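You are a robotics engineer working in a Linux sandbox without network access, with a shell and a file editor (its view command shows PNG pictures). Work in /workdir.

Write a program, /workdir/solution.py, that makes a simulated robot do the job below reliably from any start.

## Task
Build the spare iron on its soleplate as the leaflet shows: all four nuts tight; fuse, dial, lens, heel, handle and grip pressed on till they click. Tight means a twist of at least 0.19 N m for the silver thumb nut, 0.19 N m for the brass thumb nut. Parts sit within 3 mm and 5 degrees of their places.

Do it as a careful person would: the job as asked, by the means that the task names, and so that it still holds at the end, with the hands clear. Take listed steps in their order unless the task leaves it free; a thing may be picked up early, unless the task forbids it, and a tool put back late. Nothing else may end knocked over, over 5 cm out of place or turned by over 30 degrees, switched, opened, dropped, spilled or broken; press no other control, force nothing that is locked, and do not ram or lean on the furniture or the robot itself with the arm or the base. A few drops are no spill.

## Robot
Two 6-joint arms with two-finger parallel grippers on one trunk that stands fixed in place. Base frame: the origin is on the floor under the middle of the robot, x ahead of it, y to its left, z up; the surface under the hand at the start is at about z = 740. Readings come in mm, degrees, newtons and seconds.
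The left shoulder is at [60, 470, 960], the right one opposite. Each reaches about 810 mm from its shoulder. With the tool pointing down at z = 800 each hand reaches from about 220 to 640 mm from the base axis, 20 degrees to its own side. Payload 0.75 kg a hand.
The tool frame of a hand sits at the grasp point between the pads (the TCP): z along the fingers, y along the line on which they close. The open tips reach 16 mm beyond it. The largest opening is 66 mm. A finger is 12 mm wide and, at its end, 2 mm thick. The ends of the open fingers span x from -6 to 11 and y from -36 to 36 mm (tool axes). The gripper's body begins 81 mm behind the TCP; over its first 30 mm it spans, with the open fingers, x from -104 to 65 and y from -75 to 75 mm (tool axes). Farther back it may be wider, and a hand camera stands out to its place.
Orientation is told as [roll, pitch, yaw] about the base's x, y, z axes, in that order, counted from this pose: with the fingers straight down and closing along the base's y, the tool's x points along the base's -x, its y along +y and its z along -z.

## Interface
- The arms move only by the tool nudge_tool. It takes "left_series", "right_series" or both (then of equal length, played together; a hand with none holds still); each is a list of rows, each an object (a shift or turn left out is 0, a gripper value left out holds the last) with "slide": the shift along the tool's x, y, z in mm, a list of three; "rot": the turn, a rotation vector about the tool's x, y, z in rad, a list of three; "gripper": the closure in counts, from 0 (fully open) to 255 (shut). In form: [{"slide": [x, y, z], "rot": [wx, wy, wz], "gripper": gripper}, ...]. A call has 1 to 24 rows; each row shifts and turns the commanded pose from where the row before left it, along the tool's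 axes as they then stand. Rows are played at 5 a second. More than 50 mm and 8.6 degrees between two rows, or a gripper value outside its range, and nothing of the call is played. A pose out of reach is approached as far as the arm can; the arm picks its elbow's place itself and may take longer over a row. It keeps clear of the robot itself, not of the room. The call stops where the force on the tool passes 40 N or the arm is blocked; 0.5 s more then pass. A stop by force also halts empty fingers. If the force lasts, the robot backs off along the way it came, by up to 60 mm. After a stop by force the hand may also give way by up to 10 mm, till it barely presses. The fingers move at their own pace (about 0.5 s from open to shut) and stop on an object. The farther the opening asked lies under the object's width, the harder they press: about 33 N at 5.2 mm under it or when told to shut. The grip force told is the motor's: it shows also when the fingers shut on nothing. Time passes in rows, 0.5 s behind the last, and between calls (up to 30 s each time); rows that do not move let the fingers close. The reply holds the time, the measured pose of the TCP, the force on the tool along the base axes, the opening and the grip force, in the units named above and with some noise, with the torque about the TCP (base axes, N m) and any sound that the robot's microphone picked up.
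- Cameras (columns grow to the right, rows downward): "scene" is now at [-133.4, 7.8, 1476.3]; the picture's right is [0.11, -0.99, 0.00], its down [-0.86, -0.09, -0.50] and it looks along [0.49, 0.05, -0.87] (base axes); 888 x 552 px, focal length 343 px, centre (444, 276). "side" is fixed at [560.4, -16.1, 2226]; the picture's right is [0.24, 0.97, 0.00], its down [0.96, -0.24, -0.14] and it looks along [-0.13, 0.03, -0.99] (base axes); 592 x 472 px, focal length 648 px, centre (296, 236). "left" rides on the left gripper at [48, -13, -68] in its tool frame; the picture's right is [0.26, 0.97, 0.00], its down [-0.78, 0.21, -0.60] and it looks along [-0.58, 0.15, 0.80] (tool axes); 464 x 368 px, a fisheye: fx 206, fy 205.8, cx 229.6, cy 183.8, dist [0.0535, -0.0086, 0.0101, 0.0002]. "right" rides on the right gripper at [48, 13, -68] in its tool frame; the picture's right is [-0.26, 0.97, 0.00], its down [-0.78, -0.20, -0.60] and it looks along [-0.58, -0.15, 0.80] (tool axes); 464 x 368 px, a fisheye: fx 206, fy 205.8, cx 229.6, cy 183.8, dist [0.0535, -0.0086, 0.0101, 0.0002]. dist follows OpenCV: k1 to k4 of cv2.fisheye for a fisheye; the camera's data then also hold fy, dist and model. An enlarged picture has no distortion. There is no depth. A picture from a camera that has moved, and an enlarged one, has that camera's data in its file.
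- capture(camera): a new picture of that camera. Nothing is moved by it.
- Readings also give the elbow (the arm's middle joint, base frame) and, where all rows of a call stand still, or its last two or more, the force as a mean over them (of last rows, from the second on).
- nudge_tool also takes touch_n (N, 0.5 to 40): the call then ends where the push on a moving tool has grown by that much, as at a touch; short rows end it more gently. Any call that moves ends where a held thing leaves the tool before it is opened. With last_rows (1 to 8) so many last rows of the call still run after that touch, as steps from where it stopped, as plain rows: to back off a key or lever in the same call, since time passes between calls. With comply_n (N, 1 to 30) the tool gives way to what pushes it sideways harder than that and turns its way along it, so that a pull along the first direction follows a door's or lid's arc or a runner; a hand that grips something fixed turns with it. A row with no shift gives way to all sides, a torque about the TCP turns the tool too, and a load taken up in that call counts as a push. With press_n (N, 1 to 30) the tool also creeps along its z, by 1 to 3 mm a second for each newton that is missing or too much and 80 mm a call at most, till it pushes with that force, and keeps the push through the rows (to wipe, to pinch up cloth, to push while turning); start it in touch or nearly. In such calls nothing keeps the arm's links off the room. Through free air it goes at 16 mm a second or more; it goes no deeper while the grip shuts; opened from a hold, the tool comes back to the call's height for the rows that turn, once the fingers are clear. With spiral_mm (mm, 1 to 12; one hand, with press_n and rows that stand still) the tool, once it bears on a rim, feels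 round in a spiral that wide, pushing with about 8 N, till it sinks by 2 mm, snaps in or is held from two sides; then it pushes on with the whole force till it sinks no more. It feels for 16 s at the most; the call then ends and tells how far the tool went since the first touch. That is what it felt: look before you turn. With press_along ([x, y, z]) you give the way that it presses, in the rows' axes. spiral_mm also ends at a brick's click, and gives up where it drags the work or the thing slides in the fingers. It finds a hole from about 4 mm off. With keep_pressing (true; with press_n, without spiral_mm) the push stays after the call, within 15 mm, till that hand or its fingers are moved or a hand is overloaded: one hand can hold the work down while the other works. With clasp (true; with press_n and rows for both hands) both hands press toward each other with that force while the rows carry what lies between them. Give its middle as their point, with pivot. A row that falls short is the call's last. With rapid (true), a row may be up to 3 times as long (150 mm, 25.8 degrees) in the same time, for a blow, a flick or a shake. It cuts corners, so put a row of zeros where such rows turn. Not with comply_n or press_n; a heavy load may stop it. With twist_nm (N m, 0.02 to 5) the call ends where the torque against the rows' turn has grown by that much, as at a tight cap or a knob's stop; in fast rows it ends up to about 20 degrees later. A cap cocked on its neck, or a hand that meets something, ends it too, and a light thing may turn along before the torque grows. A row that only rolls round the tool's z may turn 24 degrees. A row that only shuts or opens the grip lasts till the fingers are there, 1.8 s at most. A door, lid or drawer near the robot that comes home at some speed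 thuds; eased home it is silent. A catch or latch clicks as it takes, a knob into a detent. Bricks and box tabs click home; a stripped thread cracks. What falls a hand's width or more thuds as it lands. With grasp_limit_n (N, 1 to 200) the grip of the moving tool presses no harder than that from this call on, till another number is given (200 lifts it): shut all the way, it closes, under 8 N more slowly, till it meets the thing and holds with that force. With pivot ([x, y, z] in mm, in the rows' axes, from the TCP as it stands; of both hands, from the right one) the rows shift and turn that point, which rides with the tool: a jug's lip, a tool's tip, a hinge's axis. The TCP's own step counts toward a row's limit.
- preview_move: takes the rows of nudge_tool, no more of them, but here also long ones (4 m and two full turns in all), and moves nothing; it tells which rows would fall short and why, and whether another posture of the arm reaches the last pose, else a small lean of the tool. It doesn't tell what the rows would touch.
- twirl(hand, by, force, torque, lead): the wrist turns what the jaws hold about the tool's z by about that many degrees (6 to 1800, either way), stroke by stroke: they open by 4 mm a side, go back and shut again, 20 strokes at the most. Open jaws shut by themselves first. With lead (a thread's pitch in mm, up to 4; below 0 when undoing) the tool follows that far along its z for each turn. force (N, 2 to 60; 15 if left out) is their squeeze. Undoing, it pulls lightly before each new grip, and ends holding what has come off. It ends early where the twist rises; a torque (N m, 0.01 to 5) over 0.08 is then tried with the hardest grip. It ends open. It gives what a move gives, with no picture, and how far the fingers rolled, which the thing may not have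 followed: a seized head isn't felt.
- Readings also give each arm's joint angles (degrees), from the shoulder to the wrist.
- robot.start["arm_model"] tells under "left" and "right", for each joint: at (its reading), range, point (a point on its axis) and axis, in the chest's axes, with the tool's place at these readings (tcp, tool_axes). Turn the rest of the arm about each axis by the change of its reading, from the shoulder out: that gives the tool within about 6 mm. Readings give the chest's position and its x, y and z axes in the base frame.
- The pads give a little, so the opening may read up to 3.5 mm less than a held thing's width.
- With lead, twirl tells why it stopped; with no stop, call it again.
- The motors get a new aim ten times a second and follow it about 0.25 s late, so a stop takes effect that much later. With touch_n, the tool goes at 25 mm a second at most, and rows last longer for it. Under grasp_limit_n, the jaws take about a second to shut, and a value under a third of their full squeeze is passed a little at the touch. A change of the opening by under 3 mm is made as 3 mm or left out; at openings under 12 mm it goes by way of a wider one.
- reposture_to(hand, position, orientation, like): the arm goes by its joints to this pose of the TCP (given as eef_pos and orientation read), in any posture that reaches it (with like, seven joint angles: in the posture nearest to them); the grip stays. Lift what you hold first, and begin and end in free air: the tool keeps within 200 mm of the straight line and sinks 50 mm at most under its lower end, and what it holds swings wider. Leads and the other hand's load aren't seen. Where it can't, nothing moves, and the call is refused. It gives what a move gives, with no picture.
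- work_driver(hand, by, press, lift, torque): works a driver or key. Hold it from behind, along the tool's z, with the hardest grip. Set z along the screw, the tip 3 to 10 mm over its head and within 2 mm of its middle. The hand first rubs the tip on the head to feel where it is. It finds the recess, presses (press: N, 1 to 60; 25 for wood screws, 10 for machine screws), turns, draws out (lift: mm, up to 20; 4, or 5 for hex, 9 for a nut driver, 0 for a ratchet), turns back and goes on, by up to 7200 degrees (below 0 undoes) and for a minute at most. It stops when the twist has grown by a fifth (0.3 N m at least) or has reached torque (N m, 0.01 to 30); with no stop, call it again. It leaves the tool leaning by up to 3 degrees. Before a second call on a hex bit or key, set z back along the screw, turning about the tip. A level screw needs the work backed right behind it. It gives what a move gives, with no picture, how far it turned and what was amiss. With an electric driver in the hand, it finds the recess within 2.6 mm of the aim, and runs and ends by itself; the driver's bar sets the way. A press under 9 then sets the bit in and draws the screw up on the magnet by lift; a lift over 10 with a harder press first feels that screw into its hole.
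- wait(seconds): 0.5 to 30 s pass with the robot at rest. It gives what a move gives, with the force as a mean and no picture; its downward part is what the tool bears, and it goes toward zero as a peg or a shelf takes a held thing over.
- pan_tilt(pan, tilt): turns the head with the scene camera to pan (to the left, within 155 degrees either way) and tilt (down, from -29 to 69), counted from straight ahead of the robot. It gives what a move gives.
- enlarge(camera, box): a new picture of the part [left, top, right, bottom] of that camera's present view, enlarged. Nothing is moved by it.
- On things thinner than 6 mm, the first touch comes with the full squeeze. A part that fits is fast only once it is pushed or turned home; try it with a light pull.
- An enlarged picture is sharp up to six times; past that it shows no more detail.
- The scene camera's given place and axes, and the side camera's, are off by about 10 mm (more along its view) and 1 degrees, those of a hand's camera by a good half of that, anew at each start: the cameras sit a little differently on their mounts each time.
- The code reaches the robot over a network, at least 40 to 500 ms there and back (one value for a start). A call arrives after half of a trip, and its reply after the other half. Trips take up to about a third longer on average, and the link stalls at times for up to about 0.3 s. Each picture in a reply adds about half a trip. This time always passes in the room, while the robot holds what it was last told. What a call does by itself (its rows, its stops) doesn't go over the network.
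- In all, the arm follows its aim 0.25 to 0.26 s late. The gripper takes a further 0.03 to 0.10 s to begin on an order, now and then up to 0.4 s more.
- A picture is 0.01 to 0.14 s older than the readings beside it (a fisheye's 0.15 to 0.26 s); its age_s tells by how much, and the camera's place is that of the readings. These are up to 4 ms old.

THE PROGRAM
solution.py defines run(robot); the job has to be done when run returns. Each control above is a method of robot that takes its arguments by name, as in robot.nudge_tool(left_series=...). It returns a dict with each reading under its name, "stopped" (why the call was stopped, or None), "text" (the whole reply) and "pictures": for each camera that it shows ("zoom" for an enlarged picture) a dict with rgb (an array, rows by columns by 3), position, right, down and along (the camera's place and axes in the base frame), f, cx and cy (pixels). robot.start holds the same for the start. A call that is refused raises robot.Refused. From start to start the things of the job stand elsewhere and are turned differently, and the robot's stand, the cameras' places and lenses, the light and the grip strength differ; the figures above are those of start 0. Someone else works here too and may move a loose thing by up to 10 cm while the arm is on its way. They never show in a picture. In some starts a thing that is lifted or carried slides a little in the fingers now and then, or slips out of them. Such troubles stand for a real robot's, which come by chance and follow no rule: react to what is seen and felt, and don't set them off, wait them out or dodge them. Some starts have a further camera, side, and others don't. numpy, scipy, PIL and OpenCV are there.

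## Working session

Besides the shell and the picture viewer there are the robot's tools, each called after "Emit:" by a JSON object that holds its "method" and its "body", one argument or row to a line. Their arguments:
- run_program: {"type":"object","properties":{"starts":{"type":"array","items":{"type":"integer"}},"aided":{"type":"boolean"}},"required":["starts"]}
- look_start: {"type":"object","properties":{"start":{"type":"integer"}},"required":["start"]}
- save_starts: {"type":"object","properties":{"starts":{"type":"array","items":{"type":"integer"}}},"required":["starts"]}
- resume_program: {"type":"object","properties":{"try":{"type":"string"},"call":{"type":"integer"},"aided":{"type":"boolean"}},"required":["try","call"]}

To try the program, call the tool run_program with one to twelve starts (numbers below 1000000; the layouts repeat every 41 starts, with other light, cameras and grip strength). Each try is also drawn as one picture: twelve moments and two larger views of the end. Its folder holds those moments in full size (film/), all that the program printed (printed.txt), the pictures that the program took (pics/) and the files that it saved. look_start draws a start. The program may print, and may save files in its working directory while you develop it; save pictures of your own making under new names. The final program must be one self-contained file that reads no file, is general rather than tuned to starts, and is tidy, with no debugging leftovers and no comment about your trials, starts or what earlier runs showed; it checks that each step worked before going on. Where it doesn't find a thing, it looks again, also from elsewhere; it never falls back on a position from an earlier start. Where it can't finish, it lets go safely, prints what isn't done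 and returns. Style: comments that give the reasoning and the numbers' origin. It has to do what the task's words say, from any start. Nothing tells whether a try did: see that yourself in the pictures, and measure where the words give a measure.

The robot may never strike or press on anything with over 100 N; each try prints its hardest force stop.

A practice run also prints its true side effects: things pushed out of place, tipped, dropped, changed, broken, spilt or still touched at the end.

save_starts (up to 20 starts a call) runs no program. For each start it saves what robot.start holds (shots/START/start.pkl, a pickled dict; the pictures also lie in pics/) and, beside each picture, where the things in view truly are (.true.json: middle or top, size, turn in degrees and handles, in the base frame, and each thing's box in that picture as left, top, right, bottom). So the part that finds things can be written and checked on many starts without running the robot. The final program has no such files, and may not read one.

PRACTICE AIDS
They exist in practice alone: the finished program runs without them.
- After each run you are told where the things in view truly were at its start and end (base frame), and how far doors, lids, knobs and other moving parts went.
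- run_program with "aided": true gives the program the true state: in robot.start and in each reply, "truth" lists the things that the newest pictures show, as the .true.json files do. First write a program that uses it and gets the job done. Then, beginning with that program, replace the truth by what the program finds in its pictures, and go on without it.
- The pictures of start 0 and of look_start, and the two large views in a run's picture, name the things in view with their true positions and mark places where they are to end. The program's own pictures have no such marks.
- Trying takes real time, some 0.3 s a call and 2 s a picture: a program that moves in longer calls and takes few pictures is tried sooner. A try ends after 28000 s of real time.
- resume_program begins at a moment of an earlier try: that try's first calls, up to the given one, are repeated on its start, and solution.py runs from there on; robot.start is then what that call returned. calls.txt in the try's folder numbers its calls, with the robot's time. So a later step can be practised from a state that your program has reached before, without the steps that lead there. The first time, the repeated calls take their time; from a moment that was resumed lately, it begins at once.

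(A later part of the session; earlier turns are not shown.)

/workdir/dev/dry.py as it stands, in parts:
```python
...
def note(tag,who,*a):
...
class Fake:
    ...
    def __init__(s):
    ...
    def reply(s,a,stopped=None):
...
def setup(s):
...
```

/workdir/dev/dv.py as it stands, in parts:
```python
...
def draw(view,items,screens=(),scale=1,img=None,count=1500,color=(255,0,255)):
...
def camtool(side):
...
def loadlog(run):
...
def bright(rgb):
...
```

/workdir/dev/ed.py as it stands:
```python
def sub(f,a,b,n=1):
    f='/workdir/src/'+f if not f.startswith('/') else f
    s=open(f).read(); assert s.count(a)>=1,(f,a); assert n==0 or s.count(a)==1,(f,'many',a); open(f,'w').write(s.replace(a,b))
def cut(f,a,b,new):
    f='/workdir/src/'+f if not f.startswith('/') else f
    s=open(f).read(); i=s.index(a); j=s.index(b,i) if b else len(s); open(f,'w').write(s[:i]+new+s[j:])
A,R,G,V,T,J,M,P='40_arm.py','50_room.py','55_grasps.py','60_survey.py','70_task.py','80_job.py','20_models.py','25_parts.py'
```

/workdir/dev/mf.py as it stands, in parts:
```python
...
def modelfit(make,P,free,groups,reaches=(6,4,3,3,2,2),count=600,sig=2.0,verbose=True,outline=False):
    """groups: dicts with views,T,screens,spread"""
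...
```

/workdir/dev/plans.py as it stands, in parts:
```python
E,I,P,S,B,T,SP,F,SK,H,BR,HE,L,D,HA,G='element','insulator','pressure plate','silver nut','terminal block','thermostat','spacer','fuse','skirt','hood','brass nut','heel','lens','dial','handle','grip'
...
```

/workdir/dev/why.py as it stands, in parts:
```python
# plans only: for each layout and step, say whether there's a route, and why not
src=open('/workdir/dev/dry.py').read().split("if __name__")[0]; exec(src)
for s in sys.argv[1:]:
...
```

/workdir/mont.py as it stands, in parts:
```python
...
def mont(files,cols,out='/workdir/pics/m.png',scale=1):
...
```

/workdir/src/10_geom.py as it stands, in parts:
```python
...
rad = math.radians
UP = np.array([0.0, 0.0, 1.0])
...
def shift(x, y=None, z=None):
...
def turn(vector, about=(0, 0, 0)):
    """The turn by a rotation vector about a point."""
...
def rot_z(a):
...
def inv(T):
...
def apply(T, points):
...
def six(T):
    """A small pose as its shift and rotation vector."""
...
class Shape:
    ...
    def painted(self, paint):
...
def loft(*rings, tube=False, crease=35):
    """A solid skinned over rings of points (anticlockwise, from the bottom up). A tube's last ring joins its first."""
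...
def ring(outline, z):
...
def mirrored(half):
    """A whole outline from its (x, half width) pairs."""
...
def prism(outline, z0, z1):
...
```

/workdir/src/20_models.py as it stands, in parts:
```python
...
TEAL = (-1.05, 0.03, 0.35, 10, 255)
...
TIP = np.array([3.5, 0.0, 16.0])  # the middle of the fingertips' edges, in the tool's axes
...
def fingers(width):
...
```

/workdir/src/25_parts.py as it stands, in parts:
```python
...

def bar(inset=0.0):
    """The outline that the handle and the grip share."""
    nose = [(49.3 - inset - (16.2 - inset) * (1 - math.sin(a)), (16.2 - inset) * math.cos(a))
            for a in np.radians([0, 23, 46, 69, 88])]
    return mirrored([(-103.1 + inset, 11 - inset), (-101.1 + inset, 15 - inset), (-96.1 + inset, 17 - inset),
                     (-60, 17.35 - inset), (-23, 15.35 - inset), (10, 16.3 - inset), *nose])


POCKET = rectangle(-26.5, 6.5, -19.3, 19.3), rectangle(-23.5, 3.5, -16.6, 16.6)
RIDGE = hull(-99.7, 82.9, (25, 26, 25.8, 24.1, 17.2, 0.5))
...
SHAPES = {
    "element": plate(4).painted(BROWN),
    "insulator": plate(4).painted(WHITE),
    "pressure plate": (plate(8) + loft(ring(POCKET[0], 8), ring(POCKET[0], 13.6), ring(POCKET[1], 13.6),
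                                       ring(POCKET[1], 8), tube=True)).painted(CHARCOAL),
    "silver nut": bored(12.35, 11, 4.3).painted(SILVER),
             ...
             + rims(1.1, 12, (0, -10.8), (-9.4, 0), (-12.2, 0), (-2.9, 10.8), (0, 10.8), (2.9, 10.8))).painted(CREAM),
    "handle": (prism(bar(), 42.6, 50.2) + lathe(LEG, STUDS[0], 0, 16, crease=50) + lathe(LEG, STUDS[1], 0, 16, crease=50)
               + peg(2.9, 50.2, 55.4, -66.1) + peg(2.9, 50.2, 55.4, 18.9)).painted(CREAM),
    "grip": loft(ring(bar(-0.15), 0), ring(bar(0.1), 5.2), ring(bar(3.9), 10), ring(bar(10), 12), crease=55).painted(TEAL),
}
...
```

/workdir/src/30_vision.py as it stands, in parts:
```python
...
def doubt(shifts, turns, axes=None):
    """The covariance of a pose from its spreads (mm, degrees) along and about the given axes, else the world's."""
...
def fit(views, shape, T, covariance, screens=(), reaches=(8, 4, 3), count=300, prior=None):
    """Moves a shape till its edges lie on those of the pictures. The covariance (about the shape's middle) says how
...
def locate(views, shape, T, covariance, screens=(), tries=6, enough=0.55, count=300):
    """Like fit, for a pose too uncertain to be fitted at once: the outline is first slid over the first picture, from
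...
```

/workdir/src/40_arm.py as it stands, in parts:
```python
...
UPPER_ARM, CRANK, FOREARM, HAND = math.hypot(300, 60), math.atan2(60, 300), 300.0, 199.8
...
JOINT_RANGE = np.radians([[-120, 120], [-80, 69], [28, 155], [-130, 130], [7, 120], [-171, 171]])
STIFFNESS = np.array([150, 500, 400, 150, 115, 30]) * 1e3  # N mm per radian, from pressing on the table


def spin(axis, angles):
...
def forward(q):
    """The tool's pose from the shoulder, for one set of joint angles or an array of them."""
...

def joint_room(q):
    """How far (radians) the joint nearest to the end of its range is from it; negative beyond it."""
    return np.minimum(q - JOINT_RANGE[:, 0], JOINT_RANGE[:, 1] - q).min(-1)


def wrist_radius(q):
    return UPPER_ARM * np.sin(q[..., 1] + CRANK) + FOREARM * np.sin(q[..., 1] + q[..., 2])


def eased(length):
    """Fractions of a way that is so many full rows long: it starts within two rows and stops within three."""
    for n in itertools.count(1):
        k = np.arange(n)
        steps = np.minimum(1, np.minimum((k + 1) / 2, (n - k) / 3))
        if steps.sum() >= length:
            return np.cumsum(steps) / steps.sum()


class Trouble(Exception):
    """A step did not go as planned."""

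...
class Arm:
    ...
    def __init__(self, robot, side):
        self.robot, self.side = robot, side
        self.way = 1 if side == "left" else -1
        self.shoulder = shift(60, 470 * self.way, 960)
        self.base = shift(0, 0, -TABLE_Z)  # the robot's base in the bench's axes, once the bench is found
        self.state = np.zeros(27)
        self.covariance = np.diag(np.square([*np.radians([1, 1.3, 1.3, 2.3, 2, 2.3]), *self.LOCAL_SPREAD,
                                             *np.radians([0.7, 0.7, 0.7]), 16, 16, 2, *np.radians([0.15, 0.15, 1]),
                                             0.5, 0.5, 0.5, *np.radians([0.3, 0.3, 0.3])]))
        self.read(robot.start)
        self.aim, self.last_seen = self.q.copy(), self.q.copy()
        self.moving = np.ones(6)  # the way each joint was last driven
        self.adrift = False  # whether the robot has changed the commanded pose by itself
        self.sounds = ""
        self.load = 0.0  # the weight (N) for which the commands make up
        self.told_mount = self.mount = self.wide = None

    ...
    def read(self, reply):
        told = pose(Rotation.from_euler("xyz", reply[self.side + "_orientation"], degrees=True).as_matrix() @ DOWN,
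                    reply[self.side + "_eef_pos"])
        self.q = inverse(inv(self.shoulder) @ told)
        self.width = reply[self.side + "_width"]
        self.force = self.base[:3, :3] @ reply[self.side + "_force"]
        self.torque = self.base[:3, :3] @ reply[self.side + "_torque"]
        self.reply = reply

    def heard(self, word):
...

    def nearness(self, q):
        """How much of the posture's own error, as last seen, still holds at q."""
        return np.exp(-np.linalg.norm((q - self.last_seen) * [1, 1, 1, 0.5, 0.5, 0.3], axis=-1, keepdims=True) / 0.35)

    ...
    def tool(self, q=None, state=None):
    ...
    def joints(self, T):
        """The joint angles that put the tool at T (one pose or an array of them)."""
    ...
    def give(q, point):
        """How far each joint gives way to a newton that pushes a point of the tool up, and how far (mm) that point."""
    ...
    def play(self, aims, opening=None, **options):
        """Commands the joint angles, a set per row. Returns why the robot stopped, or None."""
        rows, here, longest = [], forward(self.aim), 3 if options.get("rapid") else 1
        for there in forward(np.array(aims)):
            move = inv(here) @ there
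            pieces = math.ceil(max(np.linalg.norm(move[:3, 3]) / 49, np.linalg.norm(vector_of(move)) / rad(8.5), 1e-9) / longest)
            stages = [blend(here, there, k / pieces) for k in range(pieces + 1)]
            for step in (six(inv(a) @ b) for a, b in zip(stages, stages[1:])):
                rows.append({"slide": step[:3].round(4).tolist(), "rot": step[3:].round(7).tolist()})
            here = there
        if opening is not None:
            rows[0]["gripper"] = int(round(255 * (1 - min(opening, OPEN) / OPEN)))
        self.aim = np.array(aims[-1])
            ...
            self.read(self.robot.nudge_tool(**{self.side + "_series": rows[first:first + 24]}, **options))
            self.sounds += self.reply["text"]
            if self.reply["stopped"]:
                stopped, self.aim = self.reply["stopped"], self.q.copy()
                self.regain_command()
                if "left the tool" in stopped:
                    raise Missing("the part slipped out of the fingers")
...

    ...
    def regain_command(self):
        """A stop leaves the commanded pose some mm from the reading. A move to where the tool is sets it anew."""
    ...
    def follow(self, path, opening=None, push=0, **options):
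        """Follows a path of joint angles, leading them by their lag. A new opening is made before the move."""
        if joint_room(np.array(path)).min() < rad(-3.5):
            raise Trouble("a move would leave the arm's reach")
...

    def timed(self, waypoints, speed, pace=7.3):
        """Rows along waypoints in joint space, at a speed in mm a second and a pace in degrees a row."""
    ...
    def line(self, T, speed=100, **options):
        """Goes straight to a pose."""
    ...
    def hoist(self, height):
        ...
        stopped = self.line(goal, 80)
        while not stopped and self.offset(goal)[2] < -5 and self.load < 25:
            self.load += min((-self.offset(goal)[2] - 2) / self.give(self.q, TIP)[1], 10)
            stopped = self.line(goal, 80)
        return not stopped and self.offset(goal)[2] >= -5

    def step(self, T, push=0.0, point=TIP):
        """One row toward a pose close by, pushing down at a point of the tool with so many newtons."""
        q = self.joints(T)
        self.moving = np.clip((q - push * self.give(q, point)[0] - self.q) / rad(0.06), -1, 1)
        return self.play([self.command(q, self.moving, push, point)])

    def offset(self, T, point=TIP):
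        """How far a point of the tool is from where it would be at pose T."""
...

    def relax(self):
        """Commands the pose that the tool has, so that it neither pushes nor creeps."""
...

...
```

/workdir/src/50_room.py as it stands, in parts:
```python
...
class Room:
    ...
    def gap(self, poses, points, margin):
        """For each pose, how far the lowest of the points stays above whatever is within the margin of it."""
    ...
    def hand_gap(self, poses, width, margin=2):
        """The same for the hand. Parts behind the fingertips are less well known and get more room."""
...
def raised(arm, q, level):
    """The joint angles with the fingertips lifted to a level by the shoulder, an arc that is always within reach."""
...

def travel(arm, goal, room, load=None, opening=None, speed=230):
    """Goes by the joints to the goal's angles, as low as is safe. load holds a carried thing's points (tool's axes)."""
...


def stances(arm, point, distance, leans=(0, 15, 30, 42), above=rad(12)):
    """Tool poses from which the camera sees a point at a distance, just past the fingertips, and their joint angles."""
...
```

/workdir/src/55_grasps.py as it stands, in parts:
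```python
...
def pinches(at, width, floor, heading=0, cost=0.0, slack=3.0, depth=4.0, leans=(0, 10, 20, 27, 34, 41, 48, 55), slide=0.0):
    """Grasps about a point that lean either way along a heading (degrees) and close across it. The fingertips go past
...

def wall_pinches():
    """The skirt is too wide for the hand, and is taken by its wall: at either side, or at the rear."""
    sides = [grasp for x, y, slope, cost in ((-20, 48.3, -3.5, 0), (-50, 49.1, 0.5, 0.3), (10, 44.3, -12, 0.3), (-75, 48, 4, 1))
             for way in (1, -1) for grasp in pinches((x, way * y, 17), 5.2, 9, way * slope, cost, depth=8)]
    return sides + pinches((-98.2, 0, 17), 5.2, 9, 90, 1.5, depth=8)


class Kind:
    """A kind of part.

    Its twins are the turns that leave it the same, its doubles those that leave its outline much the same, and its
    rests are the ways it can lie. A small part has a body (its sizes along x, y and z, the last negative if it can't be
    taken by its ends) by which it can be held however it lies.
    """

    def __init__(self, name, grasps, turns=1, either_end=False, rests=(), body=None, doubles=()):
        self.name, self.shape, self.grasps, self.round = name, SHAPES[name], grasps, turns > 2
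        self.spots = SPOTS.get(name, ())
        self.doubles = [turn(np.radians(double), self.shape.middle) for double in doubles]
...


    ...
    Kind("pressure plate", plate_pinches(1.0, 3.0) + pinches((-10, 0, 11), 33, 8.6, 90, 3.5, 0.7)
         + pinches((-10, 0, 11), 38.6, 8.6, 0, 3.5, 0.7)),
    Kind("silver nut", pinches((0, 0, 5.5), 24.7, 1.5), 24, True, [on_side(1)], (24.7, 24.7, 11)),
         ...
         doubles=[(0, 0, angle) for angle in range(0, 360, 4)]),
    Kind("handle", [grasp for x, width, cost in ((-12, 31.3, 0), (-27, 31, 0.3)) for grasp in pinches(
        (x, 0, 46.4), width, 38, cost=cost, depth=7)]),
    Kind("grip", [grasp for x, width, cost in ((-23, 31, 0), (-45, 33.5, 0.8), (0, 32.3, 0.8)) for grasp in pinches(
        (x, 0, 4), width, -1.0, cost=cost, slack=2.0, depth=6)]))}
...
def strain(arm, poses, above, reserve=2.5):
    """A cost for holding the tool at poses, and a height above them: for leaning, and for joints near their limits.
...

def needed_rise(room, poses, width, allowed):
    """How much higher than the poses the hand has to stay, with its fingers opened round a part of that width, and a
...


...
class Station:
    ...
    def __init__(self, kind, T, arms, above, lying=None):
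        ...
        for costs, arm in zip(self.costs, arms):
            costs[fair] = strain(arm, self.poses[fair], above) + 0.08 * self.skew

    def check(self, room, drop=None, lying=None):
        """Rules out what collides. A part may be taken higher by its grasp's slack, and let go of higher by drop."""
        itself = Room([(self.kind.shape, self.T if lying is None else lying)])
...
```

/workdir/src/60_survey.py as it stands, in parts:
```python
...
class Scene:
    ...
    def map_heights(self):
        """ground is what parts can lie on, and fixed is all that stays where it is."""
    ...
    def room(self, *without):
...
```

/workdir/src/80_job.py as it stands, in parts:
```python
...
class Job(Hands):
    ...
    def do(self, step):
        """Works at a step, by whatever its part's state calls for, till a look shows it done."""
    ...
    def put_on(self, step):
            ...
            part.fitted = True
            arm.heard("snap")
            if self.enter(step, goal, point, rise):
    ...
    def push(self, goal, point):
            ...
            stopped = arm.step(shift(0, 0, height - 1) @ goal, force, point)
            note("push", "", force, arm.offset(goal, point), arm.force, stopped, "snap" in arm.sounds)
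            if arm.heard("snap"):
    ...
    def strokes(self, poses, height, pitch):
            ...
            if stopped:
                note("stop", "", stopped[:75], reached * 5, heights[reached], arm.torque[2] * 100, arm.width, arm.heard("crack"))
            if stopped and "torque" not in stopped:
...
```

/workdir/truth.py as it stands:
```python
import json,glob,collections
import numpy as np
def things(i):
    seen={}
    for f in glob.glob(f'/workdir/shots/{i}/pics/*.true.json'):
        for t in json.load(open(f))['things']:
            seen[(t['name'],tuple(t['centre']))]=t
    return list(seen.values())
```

```bash
cd /workdir && export OMP_NUM_THREADS=1 OPENBLAS_NUM_THREADS=1; sed -n 50,90p dev/b4.py | cut -c1-260; cat dev/mf.py | cut -c1-220; cat > dev/g5.py <<'E'
exec(open('/workdir/dev/dv.py').read())
L=loadlog('011_start0'); vs=[e['v'] for e in L if e['tag']=='part' and e.get('name')=='grip']
sh=SHAPES['grip']; T=shift(-345.3,-155,16)
f=locate(vs,sh,T,doubt((3,3,.3),(.1,.1,2)),count=800); print(f.support,f.T[:3,3])
mont([draw(v,[(sh,f.T)],scale=2,img=cv2.resize(bright(v.rgb),None,fx=2,fy=2,interpolation=cv2.INTER_CUBIC),count=700) for v in vs],2,'/workdir/pics/w4.png')
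E
python3 dev/g5.py
```

```text
    g=G(P); leg=[(g.l0,0),(g.l1,g.z1),(g.l2,g.z2),(g.l3,g.z3),(g.l4,g.b)]
    return prism(bar(g),g.b,g.h)+lathe(leg,-50,0,16,crease=50)+lathe(leg,30,0,16,crease=50)+peg(g.pr,g.h,g.ph,g.p0,c=.8)+peg(g.pr,g.h,g.ph,g.p1,c=.8)
M['handle']=handle,dict(BAR,l0=18.5,l1=18.4,z1=13,l2=16,z2=20,l3=14.5,z3=28,l4=15.6,b=42.4,h=50,pr=2.5,ph=56,p0=-65,p1=21),None
def grip(P):
    g=G(P); return loft(ring(bar(g),0),ring(bar(g,.2),g.z1),ring(bar(g,g.i2),g.z2),ring(bar(g,g.i3),g.h),crease=55)
M['grip']=grip,dict(BAR,z1=5.5,i2=3.7,z2=10,i3=10,h=12),None
def heel(P):
    g=G(P); o=sym([(g.z0,g.w0),(g.z1,g.w1),(g.z2,g.w2),(g.z3,g.w3),(g.z4,g.w4)])
    return prism(o,-g.x1,-g.x0).moved(rot_y(rad(-90)))+box(g.x1,g.x2,-g.y,g.y,0,g.h)+mark(circle(g.hr,n=16),g.h)
M['heel']=heel,dict(z0=-47,w0=45.5,z1=-36,w1=46.5,z2=14.5,w2=25,z3=43.5,w3=21,z4=50.6,w4=15,x0=-27.5,x1=-20,x2=11,y=18,h=9,hr=4.2),None
START=dict(handle=shift(150.7,-183,5)@turn(np.radians([8.85,3.14,-175.64])),grip=shift(-345,-155,16),heel=shift(419.2,89.4,56.2))
FIX={'handle':(), 'grip':('t',),'heel':('h',),'teal skirt':('r0',)}
if __name__=='__main__':
    V=partviews(); ims=[]
    try: R=pickle.load(open('parts.pkl','rb'))
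    except: R={}
    for name in M:
        if len(sys.argv)>2 and not any(a in name for a in sys.argv[2:]): continue
        mk0,P,c=M[name]; mk=lambda Q:mk0(Q).painted((-1.35,0,.5,0,255) if name in('grip','heel') else ANY)
        views=[v['zoom'] for v in V if v['name']==name][:4]
        if c is None: T=START[name]
        else:
            aim=np.mean([v.on_level(v.size/2,10) for v in views],0)
            t=min((t for t in things(0) if t['name']==name),key=lambda t:np.linalg.norm(apply(inv(J0),t['centre'])-aim))
            T=inv(J0)@tpose(t)@rot_y(rad(-t['tilt']))@shift(-np.array(c,float))
        S=mk(P)
        f=fit(views,S,T,doubt(2,(1,1,1) if name not in('handle','black pressure plate') else 4),views[0].screens*0,reaches=(16,10,6,4),count=400)
        groups=[dict(views=[v],T=f.T.copy(),spread=(.35,.35,.35,.002,.002,.002)) for v in views]
        print('==',name,'centre',apply(f.T,S.middle),'origin',f.T[:3,3],np.degrees(vector_of(f.T)))
        free=[k for k in P if k not in FIX.get(name,())]
        for it in range(2):
            g=[dict(views=views,T=f.T.copy(),spread=(2,2,2,.03,.03,.03))]
            Q=modelfit(mk,P if it==0 else Q,free,g,reaches=(6,4,3,2),count=500,sig=1.5,verbose=False); f.T=g[0]['T']
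        groups=[dict(views=[v],T=f.T.copy(),spread=(.3,.3,.3,.002,.002,.002)) for v in views]
        Q=modelfit(mk,Q,free,groups,reaches=(3,2,2),count=500,sig=1.0)
        print('origin',f.T[:3,3],np.degrees(vector_of(f.T)))
        R[name]=Q,[(g['views'][0].T,g['T']) for g in groups]
        for g in groups:
            v=g['views'][0]; ims.append(draw(v,[(mk(Q),g['T'])],v.screens,img=bright(v.rgb).copy(),count=500,color=(255,0,255)))
    pickle.dump(R,open('parts.pkl','wb'))
    mont(ims[1::2],6,'/workdir/pics/'+sys.argv[1],0.65)
from dv import *
def modelfit(make,P,free,groups,reaches=(6,4,3,3,2,2),count=600,sig=2.0,verbose=True,outline=False):
    """groups: dicts with views,T,screens,spread"""
    P=dict(P); P0=dict(P)
    for g in groups: g.setdefault('prior',g['T'].copy())
    n=len(free)
    for reach in reaches:
        cache={}
        def built(arg):
            if arg not in cache:
                mk=make if arg is None else (lambda Q:make(Q,arg))
                S=mk(P); dE=np.array([(mk({**P,k:P[k]+.01}).ends-S.ends)/0.01 for k in free]).reshape(n,*S.ends.shape)
                e0=S.ends[:,0]; ed=S.ends[:,1]-e0; cache[arg]=S,dE,e0,ed,(ed*ed).sum(1)+1e-12
            return cache[arg]
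        S=built(getattr(groups[0]['views'][0],'arg',None))[0]; mid=S.middle; N=n+6*len(groups)
        H=np.zeros((N,N)); b=np.zeros(N); sup=[]
        for gi,g in enumerate(groups):
            T=g['T']; about=apply(T,mid); idx=np.r_[np.arange(n),n+6*gi+np.arange(6)]; ws=[]
            for v in g['views']:
                S,dE,e0,ed,el=built(getattr(v,'arg',None))
                E=Edges(v,S,T,getattr(v,'screens',g.get('screens',())),count); X=E.X
                if not len(X): continue
                mag=float(np.clip(v.f[0]/np.linalg.norm(apply(T,X)-v.T[:3,3],axis=1).mean()/4,1,3))
                r=int(round(reach*mag)); E.scan(r)
                gap,w=E.match(T,max(r*.5,1)); w=w*(E.outline|(not outline)); ws.append(w)
                fr=np.clip(((X[:,None]-e0)*ed).sum(2)/el,0,1); d=np.linalg.norm(e0+fr[...,None]*ed-X[:,None],axis=2); e=d.argmin(1); fr=fr[np.arange(len(e)),e]
                J=E.slopes(T,about); dX=dE[:,e,0]*(1-fr)[None,:,None]+dE[:,e,1]*fr[None,:,None]
                J=np.hstack([np.einsum('kij,ij->ik',dX@T[:3,:3].T,J[:,:3]),J]); w=w*.25/mag**2
                H[np.ix_(idx,idx)]+=J.T@(J*w[:,None]); b[idx]+=J.T@(gap*w)
            K=1/np.square(g.get('spread',(20,20,20,.2,.2,.2))); j=idx[n:]
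            H[j,j]+=K; b[j]-=K*np.r_[about-apply(g['prior'],mid),vector_of(T[:3,:3]@g['prior'][:3,:3].T)]
            g['support']=float(np.concatenate(ws).mean()) if ws else 0; sup.append(g['support'])
        i=np.arange(n); H[i,i]+=1/sig**2; b[:n]-=np.array([P[k]-P0[k] for k in free])/sig**2
        x=np.linalg.solve(H,b)
        for k,d in zip(free,x): P[k]+=d
        for gi,g in enumerate(groups): g['T']=nudged(g['T'],x[n+6*gi:n+6*gi+6],apply(g['T'],mid))
    sd=np.sqrt(np.diag(np.linalg.inv(H)))
    if verbose: print('support',np.round(sup,2)); print(' '.join('%s=%.2f(%.2f)'%(k,P[k],s) for k,s in zip(free,sd)))
    return P
0.5538162172027403 [-346.47 -154.34   15.66]
```

View /workdir/pics/w4.png

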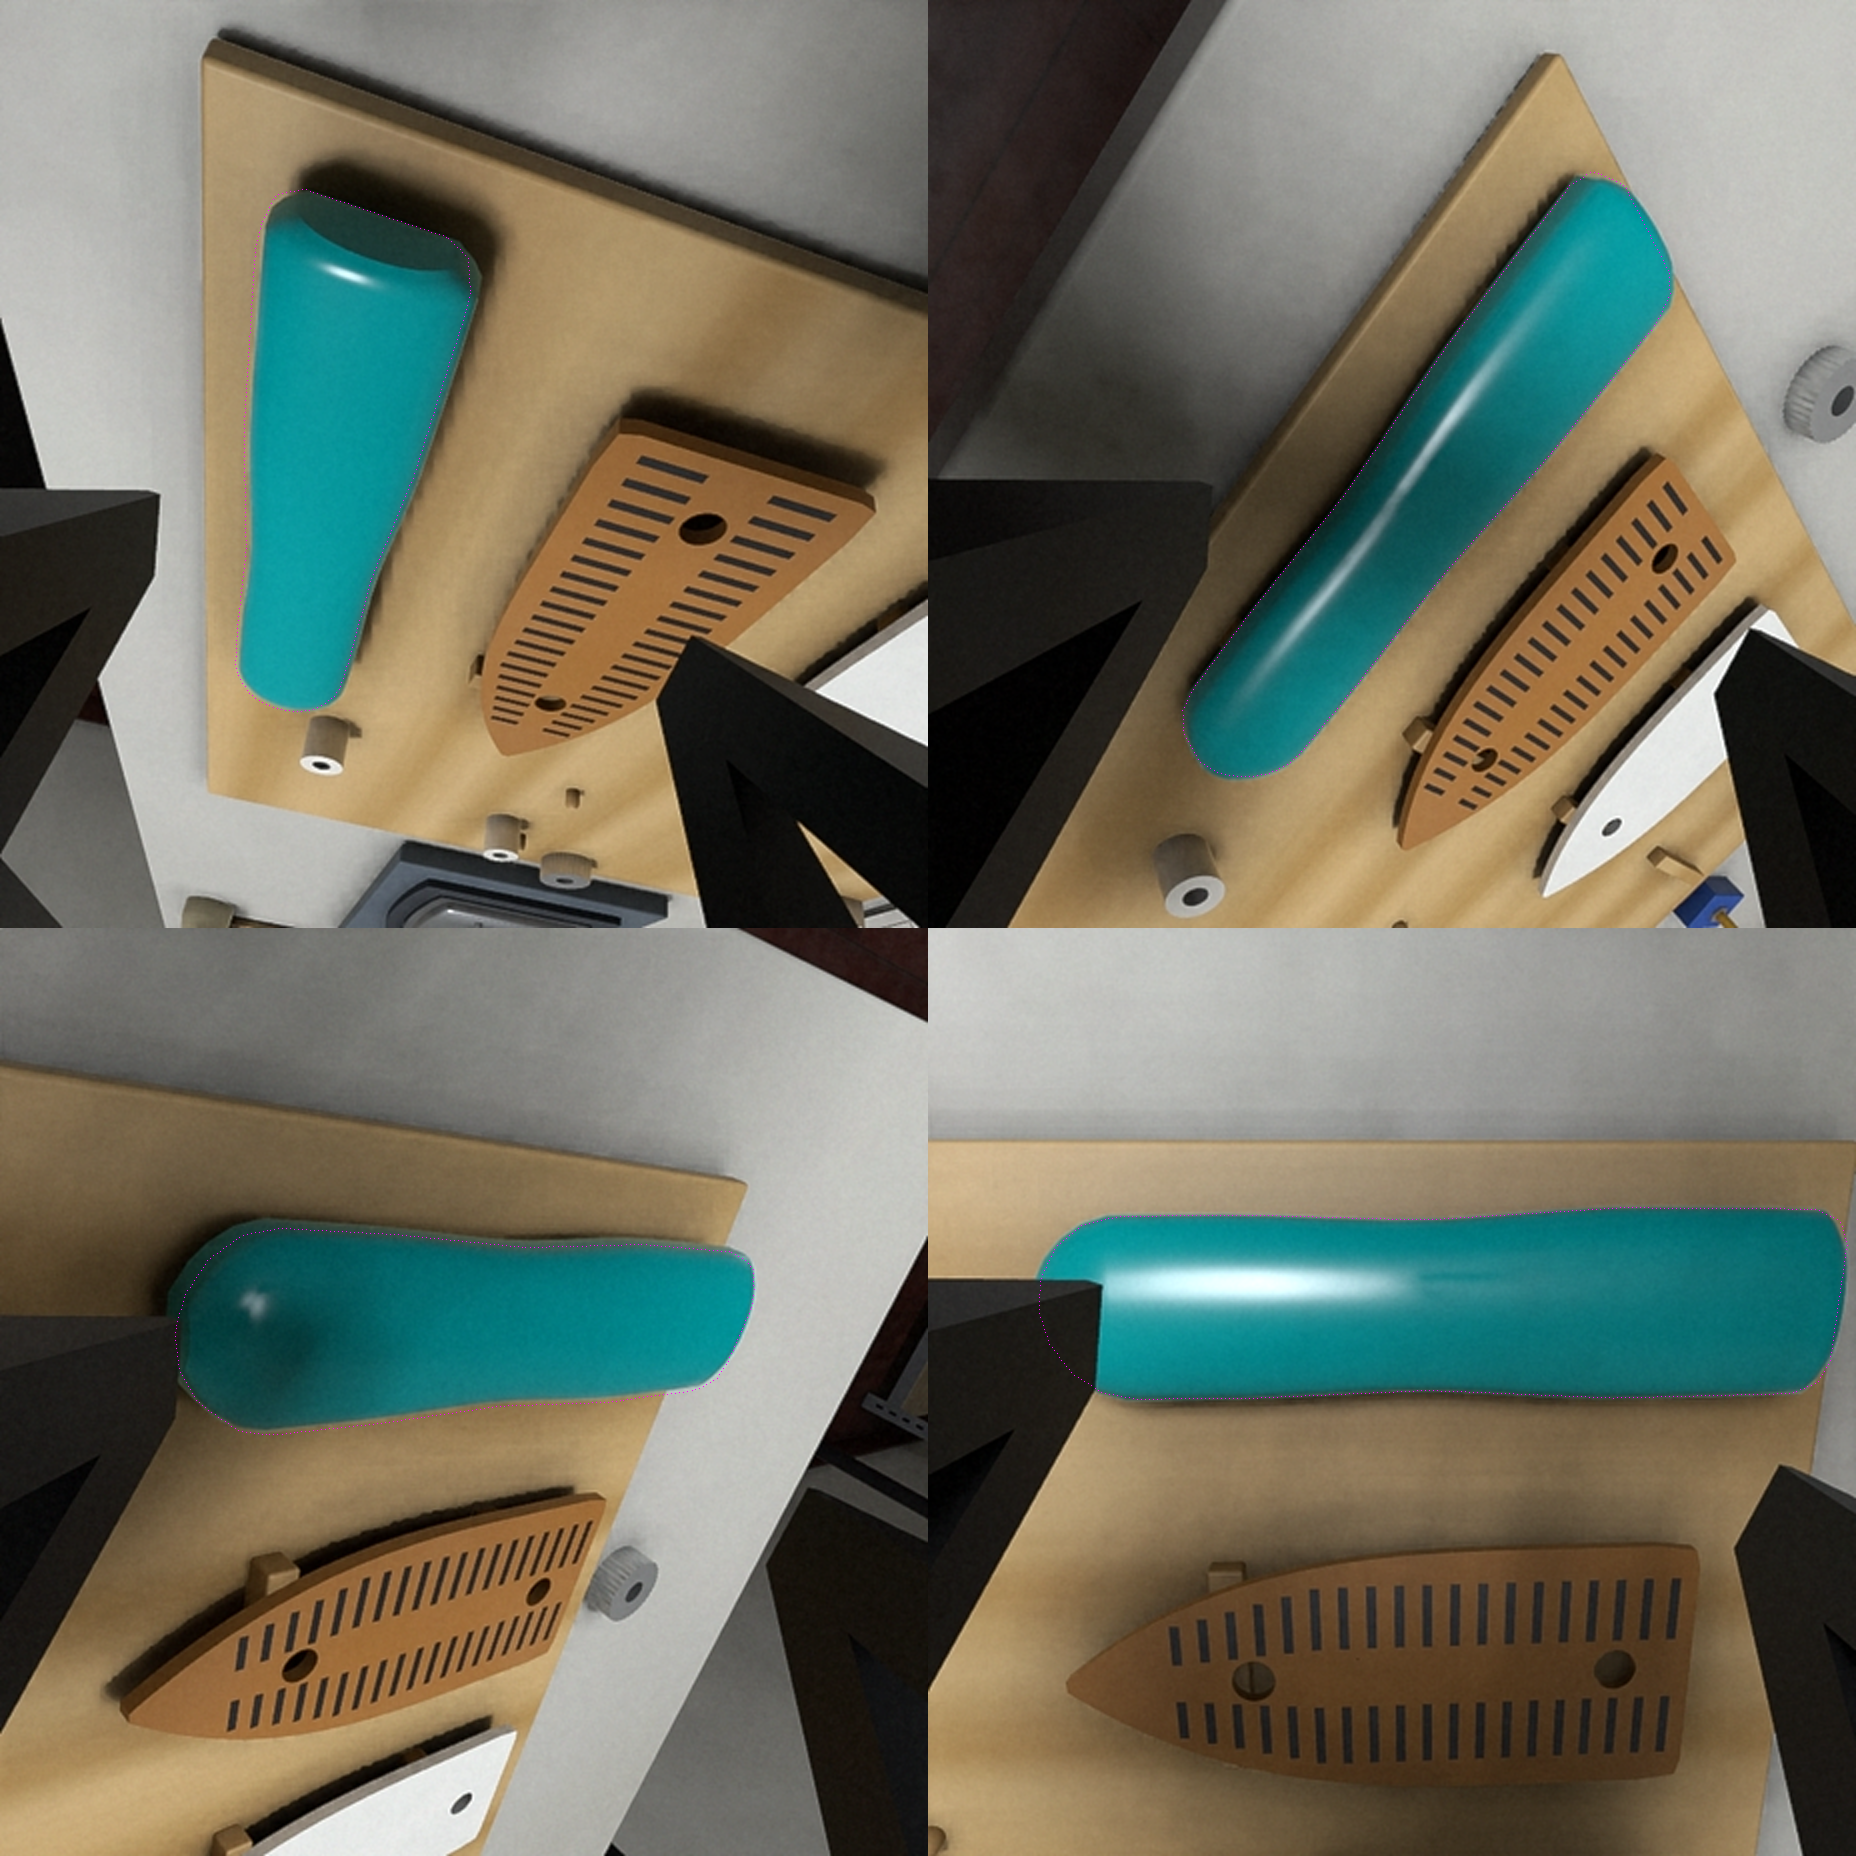

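```bash
cd /workdir/dev && export OMP_NUM_THREADS=1 OPENBLAS_NUM_THREADS=1; cat > g6.py <<'E'
from mf import *
L=loadlog('011_start0'); vs=[e['v'] for e in L if e['tag']=='part' and e.get('name')=='grip']
def G(P): return type('G',(),P)
def grip(P):
    g=G(P); a=np.radians(np.linspace(0,180,13)); arch=np.column_stack([np.sign(np.cos(a))*abs(np.cos(a))**g.p,abs(np.sin(a))**g.p])
    S=[(g.r,g.w0,g.h0),(g.x1,g.w1,g.h1),(-60,g.w2,g.h2),(-40,g.w2b,g.h2b),(g.xc,g.w3,g.h3),(10,g.w4,g.h4),(g.x5,g.w5,g.h5),(g.x6,g.w6,g.h6),(g.t,g.w7,g.h7)]
    return loft(*(np.column_stack([np.full(len(arch),x),arch*(w,h)]) for x,w,h in S),crease=50).painted(TEAL)
P=dict(r=-103.1,w0=13,h0=9.5,x1=-98,w1=17,h1=12,w2=17.4,h2=12,w2b=16.5,h2b=12,xc=-23,w3=15.5,h3=12,w4=16.4,h4=12,x5=35,w5=16.3,h5=12,x6=44.5,w6=11.5,h6=10,t=49.3,w7=4,h7=5,p=0.7)
T=shift(-346.47,-154.34,15.66); f=locate(vs,grip(P),T,doubt((3,3,.3),(.1,.1,2)),count=800); print(f.support)
blind=lambda v:[(fingers(66),v.T@inv(camtool('left')))]
free=[k for k in P if k not in('r',)]
groups=[dict(views=[v],T=fit([v],grip(P),f.T,doubt(1,.3),reaches=(10,6,4),count=500).T,spread=(.7,.7,.5,.003,.003,.004)) for v in vs]
for it in range(3):
    P=modelfit(grip,P,[k for k in free if k!='p'],groups,reaches=(6,4,3,2),count=600,sig=1.0,verbose=False)
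for p in (0.55,0.62,0.7,0.8,0.9):
    import copy
    gs=[dict(g) for g in groups]; Q=dict(P,p=p)
    for it in range(2): Q=modelfit(grip,Q,[k for k in free if k!='p'],gs,reaches=(4,3,2),count=600,sig=1.0,verbose=False)
    print(p,[round(g['support'],3) for g in gs],' '.join('%s=%.1f'%kv for kv in Q.items()))
    if p==0.7: R=Q,gs
Q,gs=R
for g in gs: print(six(g['T'])[:3],np.degrees(six(g['T'])[3:]), np.degrees(fit(g['views'],grip(Q),g['T'],doubt((2.5,2.5,1),7),count=500).step[3:]))
mont([draw(g['views'][0],[(grip(Q),g['T'])],scale=1.5,img=cv2.resize(bright(g['views'][0].rgb),None,fx=1.5,fy=1.5,interpolation=cv2.INTER_CUBIC),count=700) for g in gs],2,'/workdir/pics/w5.png')
E
python3 g6.py
```

```text
0.5894673054685505
0.55 [0.75, 0.84, 0.329, 0.748] r=-103.1 w0=11.5 h0=10.0 x1=-99.3 w1=17.0 h1=10.8 w2=17.4 h2=10.9 w2b=16.2 h2b=10.9 xc=-22.7 w3=15.3 h3=10.9 w4=16.4 h4=10.9 x5=34.7 w5=16.3 h5=11.0 x6=43.3 w6=11.9 h6=9.9 t=48.9 w7=4.0 h7=6.0 p=0.6
0.62 [0.772, 0.837, 0.358, 0.754] r=-103.1 w0=11.7 h0=10.1 x1=-99.2 w1=17.1 h1=11.3 w2=17.5 h2=11.4 w2b=16.3 h2b=11.4 xc=-22.7 w3=15.3 h3=11.4 w4=16.4 h4=11.5 x5=34.7 w5=16.4 h5=11.6 x6=43.4 w6=12.0 h6=10.0 t=48.9 w7=3.9 h7=5.8 p=0.6
0.7 [0.783, 0.816, 0.368, 0.752] r=-103.1 w0=12.0 h0=10.2 x1=-99.2 w1=17.1 h1=11.9 w2=17.5 h2=12.1 w2b=16.3 h2b=11.9 xc=-22.7 w3=15.4 h3=11.9 w4=16.4 h4=12.1 x5=34.8 w5=16.4 h5=12.2 x6=43.4 w6=12.1 h6=10.1 t=49.0 w7=4.0 h7=5.7 p=0.7
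0.8 [0.792, 0.77, 0.37, 0.733] r=-103.1 w0=12.2 h0=10.2 x1=-99.1 w1=17.2 h1=12.5 w2=17.6 h2=13.0 w2b=16.4 h2b=12.5 xc=-22.7 w3=15.4 h3=12.4 w4=16.5 h4=12.7 x5=34.9 w5=16.5 h5=12.9 x6=43.5 w6=12.2 h6=10.1 t=49.0 w7=3.9 h7=5.4 p=0.8
0.9 [0.759, 0.63, 0.428, 0.707] r=-103.1 w0=12.7 h0=10.3 x1=-98.8 w1=17.3 h1=13.1 w2=17.7 h2=13.9 w2b=16.5 h2b=13.3 xc=-22.6 w3=15.5 h3=12.5 w4=16.6 h4=11.1 x5=35.0 w5=16.6 h5=13.2 x6=43.5 w6=12.4 h6=10.2 t=48.9 w7=3.8 h7=5.2 p=0.9
[-347.57 -153.14   16.38] [ 0.04  0.44 -0.09] [ 0.22 -0.01 -0.  ]
[-345.66 -154.62   15.88] [ 0.33 -0.06 -0.02] [ 0.6  -0.01 -0.01]
[-347.85 -153.35   13.82] [-0.13 -0.46  0.53] [-7.6   0.28 -0.7 ]
[-344.73 -154.27   16.14] [-0.   -0.14 -0.08] [ 0.47 -0.1   0.  ]
```

```bash
cd /workdir && cp -r src dev/src_024 && cat > dev/edit1.py <<'E'
exec(open('/workdir/dev/ed.py').read())
# --- grip model
sub(P,'''def bar(inset=0.0):
    """The outline that the handle and the grip share."""
    nose = [(49.3 - inset - (16.2 - inset) * (1 - math.sin(a)), (16.2 - inset) * math.cos(a))
            for a in np.radians([0, 23, 46, 69, 88])]
    return mirrored([(-103.1 + inset, 11 - inset), (-101.1 + inset, 15 - inset), (-96.1 + inset, 17 - inset),
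                     (-60, 17.35 - inset), (-23, 15.35 - inset), (10, 16.3 - inset), *nose])


''','''def arch(x, half_width, height):
    """A section of the grip: half of a superellipse."""
    a = np.linspace(0, math.pi, 13)
    return np.column_stack([x + 0 * a, half_width * np.sign(np.cos(a)) * abs(np.cos(a)) ** 0.7, height * abs(np.sin(a)) ** 0.7])


# The outline that the handle's bar and the grip share, as x, half width and the grip's height.
BAR = np.array([(-103.1, 12, 10.2), (-99.2, 17.1, 12), (-60, 17.5, 12), (-40, 16.3, 12), (-22.7, 15.4, 12), (10, 16.4, 12),
                (34.8, 16.4, 12), (43.4, 12.1, 10.1), (49, 4, 5.7)])
''')
sub(P,'prism(bar(), 42.6, 50.2)','prism(mirrored(BAR[:, :2]), 42.6, 50.2)')
cut(P,'    "grip": loft(ring(bar','}\n# Holes','    "grip": loft(*(arch(*section) for section in BAR), crease=50).painted(TEAL),\n')
# --- arm
cut(A,'def joint_room(q):','def eased','''def wrist_radius(q):
    return UPPER_ARM * np.sin(q[..., 1] + CRANK) + FOREARM * np.sin(q[..., 1] + q[..., 2])


def range_left(q):
    """How far (radians) the joint nearest to the end of its range is from it; negative beyond it."""
    return np.minimum(q - JOINT_RANGE[:, 0], JOINT_RANGE[:, 1] - q).min(-1)


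def joint_room(q):
    """The same, where the wrist must also clear the trunk: it stays 135 mm ahead of the shoulders, at 100 mm a radian."""
    return np.minimum(range_left(q), (wrist_radius(q) * np.cos(q[..., 0]) - 135) / 100)


''')
sub(A,'''        self.adrift = False  # whether the robot has changed the commanded pose by itself
        self.sounds = ""
''','''        self.adrift = False  # whether the robot has changed the commanded pose by itself
''')
sub(A,'''        self.read(robot.start)
''','''        self.clicked = False  # whether a click has been heard since this was last reset
        self.read(robot.start)
''')
cut(A,'        self.reply = reply\n','    def nearness','''        self.clicked |= "snap" in reply["text"]
        self.reply = reply

''')
sub(A,'''            self.sounds += self.reply["text"]
            if self.reply["stopped"]:
                stopped, self.aim = self.reply["stopped"], self.q.copy()
                self.regain_command()
''','''            stopped = self.reply["stopped"] or "out of reach" in self.reply["text"] and "a row fell short"
            if stopped:
                self.aim = self.q.copy()
                self.regain_command()
''')
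sub(A,'if joint_room(np.array(path)).min() < rad(-3.5):','if range_left(np.array(path)).min() < rad(-3.5):')
sub(A,'''        while not stopped and self.offset(goal)[2] < -5 and self.load < 25:
            self.load += min((-self.offset(goal)[2] - 2) / self.give(self.q, TIP)[1], 10)
            stopped = self.line(goal, 80)
        return not stopped and self.offset(goal)[2] >= -5
''','''        while not stopped and self.offset(goal)[2] < -5 and self.load < MOST_LOAD:
            self.load = min(self.load + (-self.offset(goal)[2] - 2) / self.give(self.q, TIP)[1], MOST_LOAD)
            stopped = self.line(goal, 80)
        note("hoist", "", self.load, self.offset(goal), wrist_radius(self.q), np.hypot(*forward(self.q)[:2, 3]), stopped)
        return not stopped and self.offset(goal)[2] >= -8
''')
sub(A,'''  # N mm per radian, from pressing on the table
''','''  # N mm per radian, from pressing on the table
MOST_LOAD = 12.0  # N: the heaviest part, the pressure plate, weighs about 7, and friction adds to that
''')
sub(A,'''    def step(self, T, push=0.0, point=TIP):
        """One row toward a pose close by, pushing down at a point of the tool with so many newtons."""
        q = self.joints(T)
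        self.moving = np.clip((q - push * self.give(q, point)[0] - self.q) / rad(0.06), -1, 1)
''','''    def step(self, T, push=0.0, point=TIP, lead=1.0):
        """One row toward a pose close by, pushing down at a point of the tool with so many newtons. lead is the share
        of the joints' friction that is made up for."""
        q = self.joints(T)
        self.moving = lead * np.clip((q - push * self.give(q, point)[0] - self.q) / rad(0.06), -1, 1)
''')
sub(A,'''    def relax(self):''','''    def stir(self, T, point, radius, reach):
        """Wiggles a part (of that radius, at a point of the tool) that is caught on an edge, pushing it down with 5 N.
        It is drawn to and fro through its aim in ever new directions, reach mm each way, and twisted by as much."""
        height, beats = self.offset(T, point)[2] - 1.5, 2 * math.pi * (np.arange(18) + 1)
        poses = [shift(0, 0, height) @ shift(rot_z(beat / 26 + reach)[:3, 0] * reach * math.sin(beat / 6))
                 @ turn(UP * reach / max(radius, 50) * math.sin(beat / 9), apply(T, point)) @ T for beat in beats]
        return self.follow(self.joints(np.array(poses)), push=5)

    def relax(self):''')
# --- travel
cut(R,'def travel(','def stances','''def way_to(arm, goal, room, load, opening):
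    """Joint angles on the way to a goal, as low as is safe. load holds a carried thing's points (tool's axes)."""
    best = (-np.inf,)
    for level in (0, 80, 110, 140, 180, 230, 290):
        waypoints = [arm.q, raised(arm, arm.q, level), raised(arm, goal, level), goal]
        poses = arm.tool(arm.timed(waypoints, 60))
        gaps = room.hand_gap(poses, opening, 8)
        if load is not None:
            gaps = np.minimum(gaps, room.gap(poses, load, 8))
        # Near its ends the way may come as close to things as the ends themselves do.
        tips = poses[:, :3, 3]
        wanted = np.minimum.reduce([gaps[end] + 0.4 * np.linalg.norm(tips - tips[end], axis=1) for end in (0, -1)]).clip(max=25)
        spare = (gaps - wanted).min()
        if spare > best[0] + 1:
            best = spare, waypoints
        if spare > -1:
            break
    return best[1]


def travel(arm, goal, room, load=None, opening=None, speed=230):
    """Goes by the joints to the goal's angles."""
    stopped = arm.follow(arm.timed(way_to(arm, goal, room, load, arm.width if opening is None else opening), speed), opening)
    if stopped and "force" in stopped:
        raise Trouble(f"the arm was stopped on its way ({stopped})")
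    if stopped or arm.adrift or abs(arm.q - goal).max() > rad(1.8):
        arm.regain_command()
        if arm.follow(arm.timed(way_to(arm, goal, room, load, arm.width), speed / 3)):
            raise Trouble("the arm does not get to where it is sent")


''')
# --- grasps
cut(G,'def wall_pinches','class Kind','''def wall_pinches():
    """The skirt is too wide for the hand, and is taken by its wall: at either side, or at the rear. Its long sides do
    not show how far along them the fingers are, so the camera has to be on the side of the nearer end."""
    sides = [grasp for x, y, slope, end, cost in ((-35, 48.9, -1.5, -1, 0.1), (-50, 49.1, 0.5, -1, 0), (-75, 48, 4, -1, 0.8),
                                                  (10, 44.3, -12, 1, 0.3), (28, 39.7, -17, 1, 0.2))
             for way in (1, -1) for grasp in pinches((x, way * y, 17), 5.2, 9, way * slope, cost, depth=8)
             if grasp.T[0, 0] * end > 0]
    for grasp in sides:
        grasp.cost += 3 * max(-grasp.T[2, 0], 0) ** 2  # from underneath, the camera only grazes the wall
    return sides + pinches((-98.2, 0, 17), 5.2, 9, 90, 1.5, depth=8)


''')
sub(G,'''    def __init__(self, name, grasps, turns=1, either_end=False, rests=(), body=None, doubles=()):
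        self.name, self.shape, self.grasps, self.round = name, SHAPES[name], grasps, turns > 2
''','''    def __init__(self, name, grasps, turns=1, either_end=False, rests=(), body=None, doubles=(), heavy=False):
        self.name, self.shape, self.grasps, self.round, self.heavy = name, SHAPES[name], grasps, turns > 2, heavy
''')
sub(G,'pinches((-10, 0, 11), 38.6, 8.6, 0, 3.5, 0.7)),','pinches((-10, 0, 11), 38.6, 8.6, 0, 3.5, 0.7), heavy=True),')
sub(G,'for x, width, cost in ((-12, 31.3, 0), (-27, 31, 0.3))','for x, width, cost in ((-12, 33.2, 0), (-27, 33.2, 0.3))')
sub(G,'((-23, 31, 0), (-45, 33.5, 0.8), (0, 32.3, 0.8))','((-23, 33.4, 0), (-45, 34, 0.8), (0, 33, 0.8))')
sub(G,'''def needed_rise(''','''def overload(arm, poses):
    """A cost for the torque on the shoulder with the pressure plate in the hand. By the links' weights it goes with
    this sum of the wrist's and the tool's reach, and near 1300 mm the shoulder can hold the arm but no longer raise it."""
    q = arm.joints(poses)
    return (np.maximum(1.15 * wrist_radius(q) + np.linalg.norm(forward(q)[..., :2, 3], axis=-1) - 1170, 0) / 60) ** 2


def needed_rise(''')
sub(G,'''            costs[fair] = strain(arm, self.poses[fair], above) + 0.08 * self.skew
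''','''            costs[fair] = strain(arm, self.poses[fair], above) + 0.08 * self.skew
            if kind.heavy:
                costs[fair] += overload(arm, self.poses[fair])
''')
E
python3 dev/edit1.py && cat > dev/tq2.py <<'E'
exec(open('/workdir/dev/dry.py').read().split("if __name__")[0])
for s in sys.argv[1:]:
    J=setup(s); st=J.steps[2]; J.step=st; out=[]
    for k in (0,1):
        p=[p for p in J.scene.parts if p.kind is J.steps[k].kind][0]; p.T=J.steps[k].home; p.fitted=True; J.steps[k].part=p
    J.scene.map_heights()
    def idx(tag):
        a=J.active; out.append('%s%s %.0f'%(tag,a.side[0],1.15*wrist_radius(a.q)+np.hypot(*forward(a.q)[:2,3])))
    _l,_r=J.lift,J.release
    J.lift=lambda x:(idx('up'+('R' if J.grasp.width<50 else '')),_l(x)); J.release=lambda:(idx('dn'),_r())
    try: J.do(st)
    except Exception as e: out.append(repr(e))
    print(s,inv(J.arms[0].base)[:2,3].round(),' '.join(out),flush=True)
E
export OMP_NUM_THREADS=1 OPENBLAS_NUM_THREADS=1; sed -i 's/arm.heard("snap")/arm.clicked/; s/"snap" in arm.sounds/arm.clicked/; s/, arm.heard("crack"))/)/' src/80_job.py; (python3 dev/tq2.py $(seq 0 19) > /tmp/a.txt & python3 dev/tq2.py $(seq 20 39) > /tmp/b.txt; wait; cat /tmp/a.txt /tmp/b.txt)
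```

```text
0 [480.  39.] upl 1183 dnl 1025 upl 845 dnl 1190
1 [480.  89.] upl 1192 dnl 1072 upl 921 dnl 1167
2 [530. -11.] upRl 1273 dnl 888 upl 1043 dnl 1265
3 [480.  39.] upl 1130 dnl 1192
4 [529. 140.] upl 1233 dnl 1118
5 [480.  39.] upRl 1136 dnl 1184
6 [480.  89.] upl 1159 dnl 1150
7 [479. 142.] upl 966 dnl 1127
8 [480. -61.] upRl 1219 dnl 1167 upr 1088 dnr 1193
9 [530. -11.] upl 1152 dnl 1260
10 [530. -11.] upl 969 dnl 1273
11 [ 530. -111.] upl 1220 dnl 1189 upr 923 dnr 1200
12 [480.  39.] upRl 1193 dnl 1165
13 [480.  39.] upl 1175 dnl 1188
14 [530. -11.] upl 1233 dnl 760 upl 1044 dnl 1265
15 [530.  89.] upl 1209 dnl 1230
16 [480.  39.] upl 1185 dnl 1192
17 [480.  89.] upl 1192 dnl 1140
18 [530.  39.] upl 1216 dnl 910 upl 652 dnl 1224
19 [480. -61.] upl 1201 dnl 1243
20 [530.  39.] upRl 1219 dnl 1216
21 [530. -11.] upRl 1360 dnl 770 upl 1044 dnl 1265
22 [530. -11.] upl 1169 dnl 803 upl 1044 dnl 1264
23 [530.  39.] upl 1239 dnl 1256
24 [530. -11.] upl 968 dnl 1266
25 [530. -11.] upl 1334 dnl 1033 upl 682 dnl 1264
26 [530. -11.] upRl 1196 dnl 907 upl 1043 dnl 1265
27 [480. 139.] upl 1254 dnl 1199
28 [530. -11.] upl 1150 dnl 1253
29 [480. -11.] upRl 1188 dnl 717 upl 916 dnl 1205
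30 [479.  93.] upl 1091 dnl 1170
31 [480.  39.] upl 1175 dnl 1014 upl 845 dnl 1190
32 [480. 139.] upl 1204 dnl 1169
33 [530. -11.] upl 998 dnl 1273
34 [480.  39.] upl 1195 dnl 1212
35 [580.  89.] upRl 1176 dnl 1263
36 [480. -11.] upl 1144 dnl 1222
37 [530. -11.] upl 1195 dnl 1035 upl 783 dnl 1264
38 [480. -62.] upl 1148 dnl 1136 upr 1060 dnr 1193
39 [530. -11.] upl 1179 dnl 761 upl 584 dnl 1265
```

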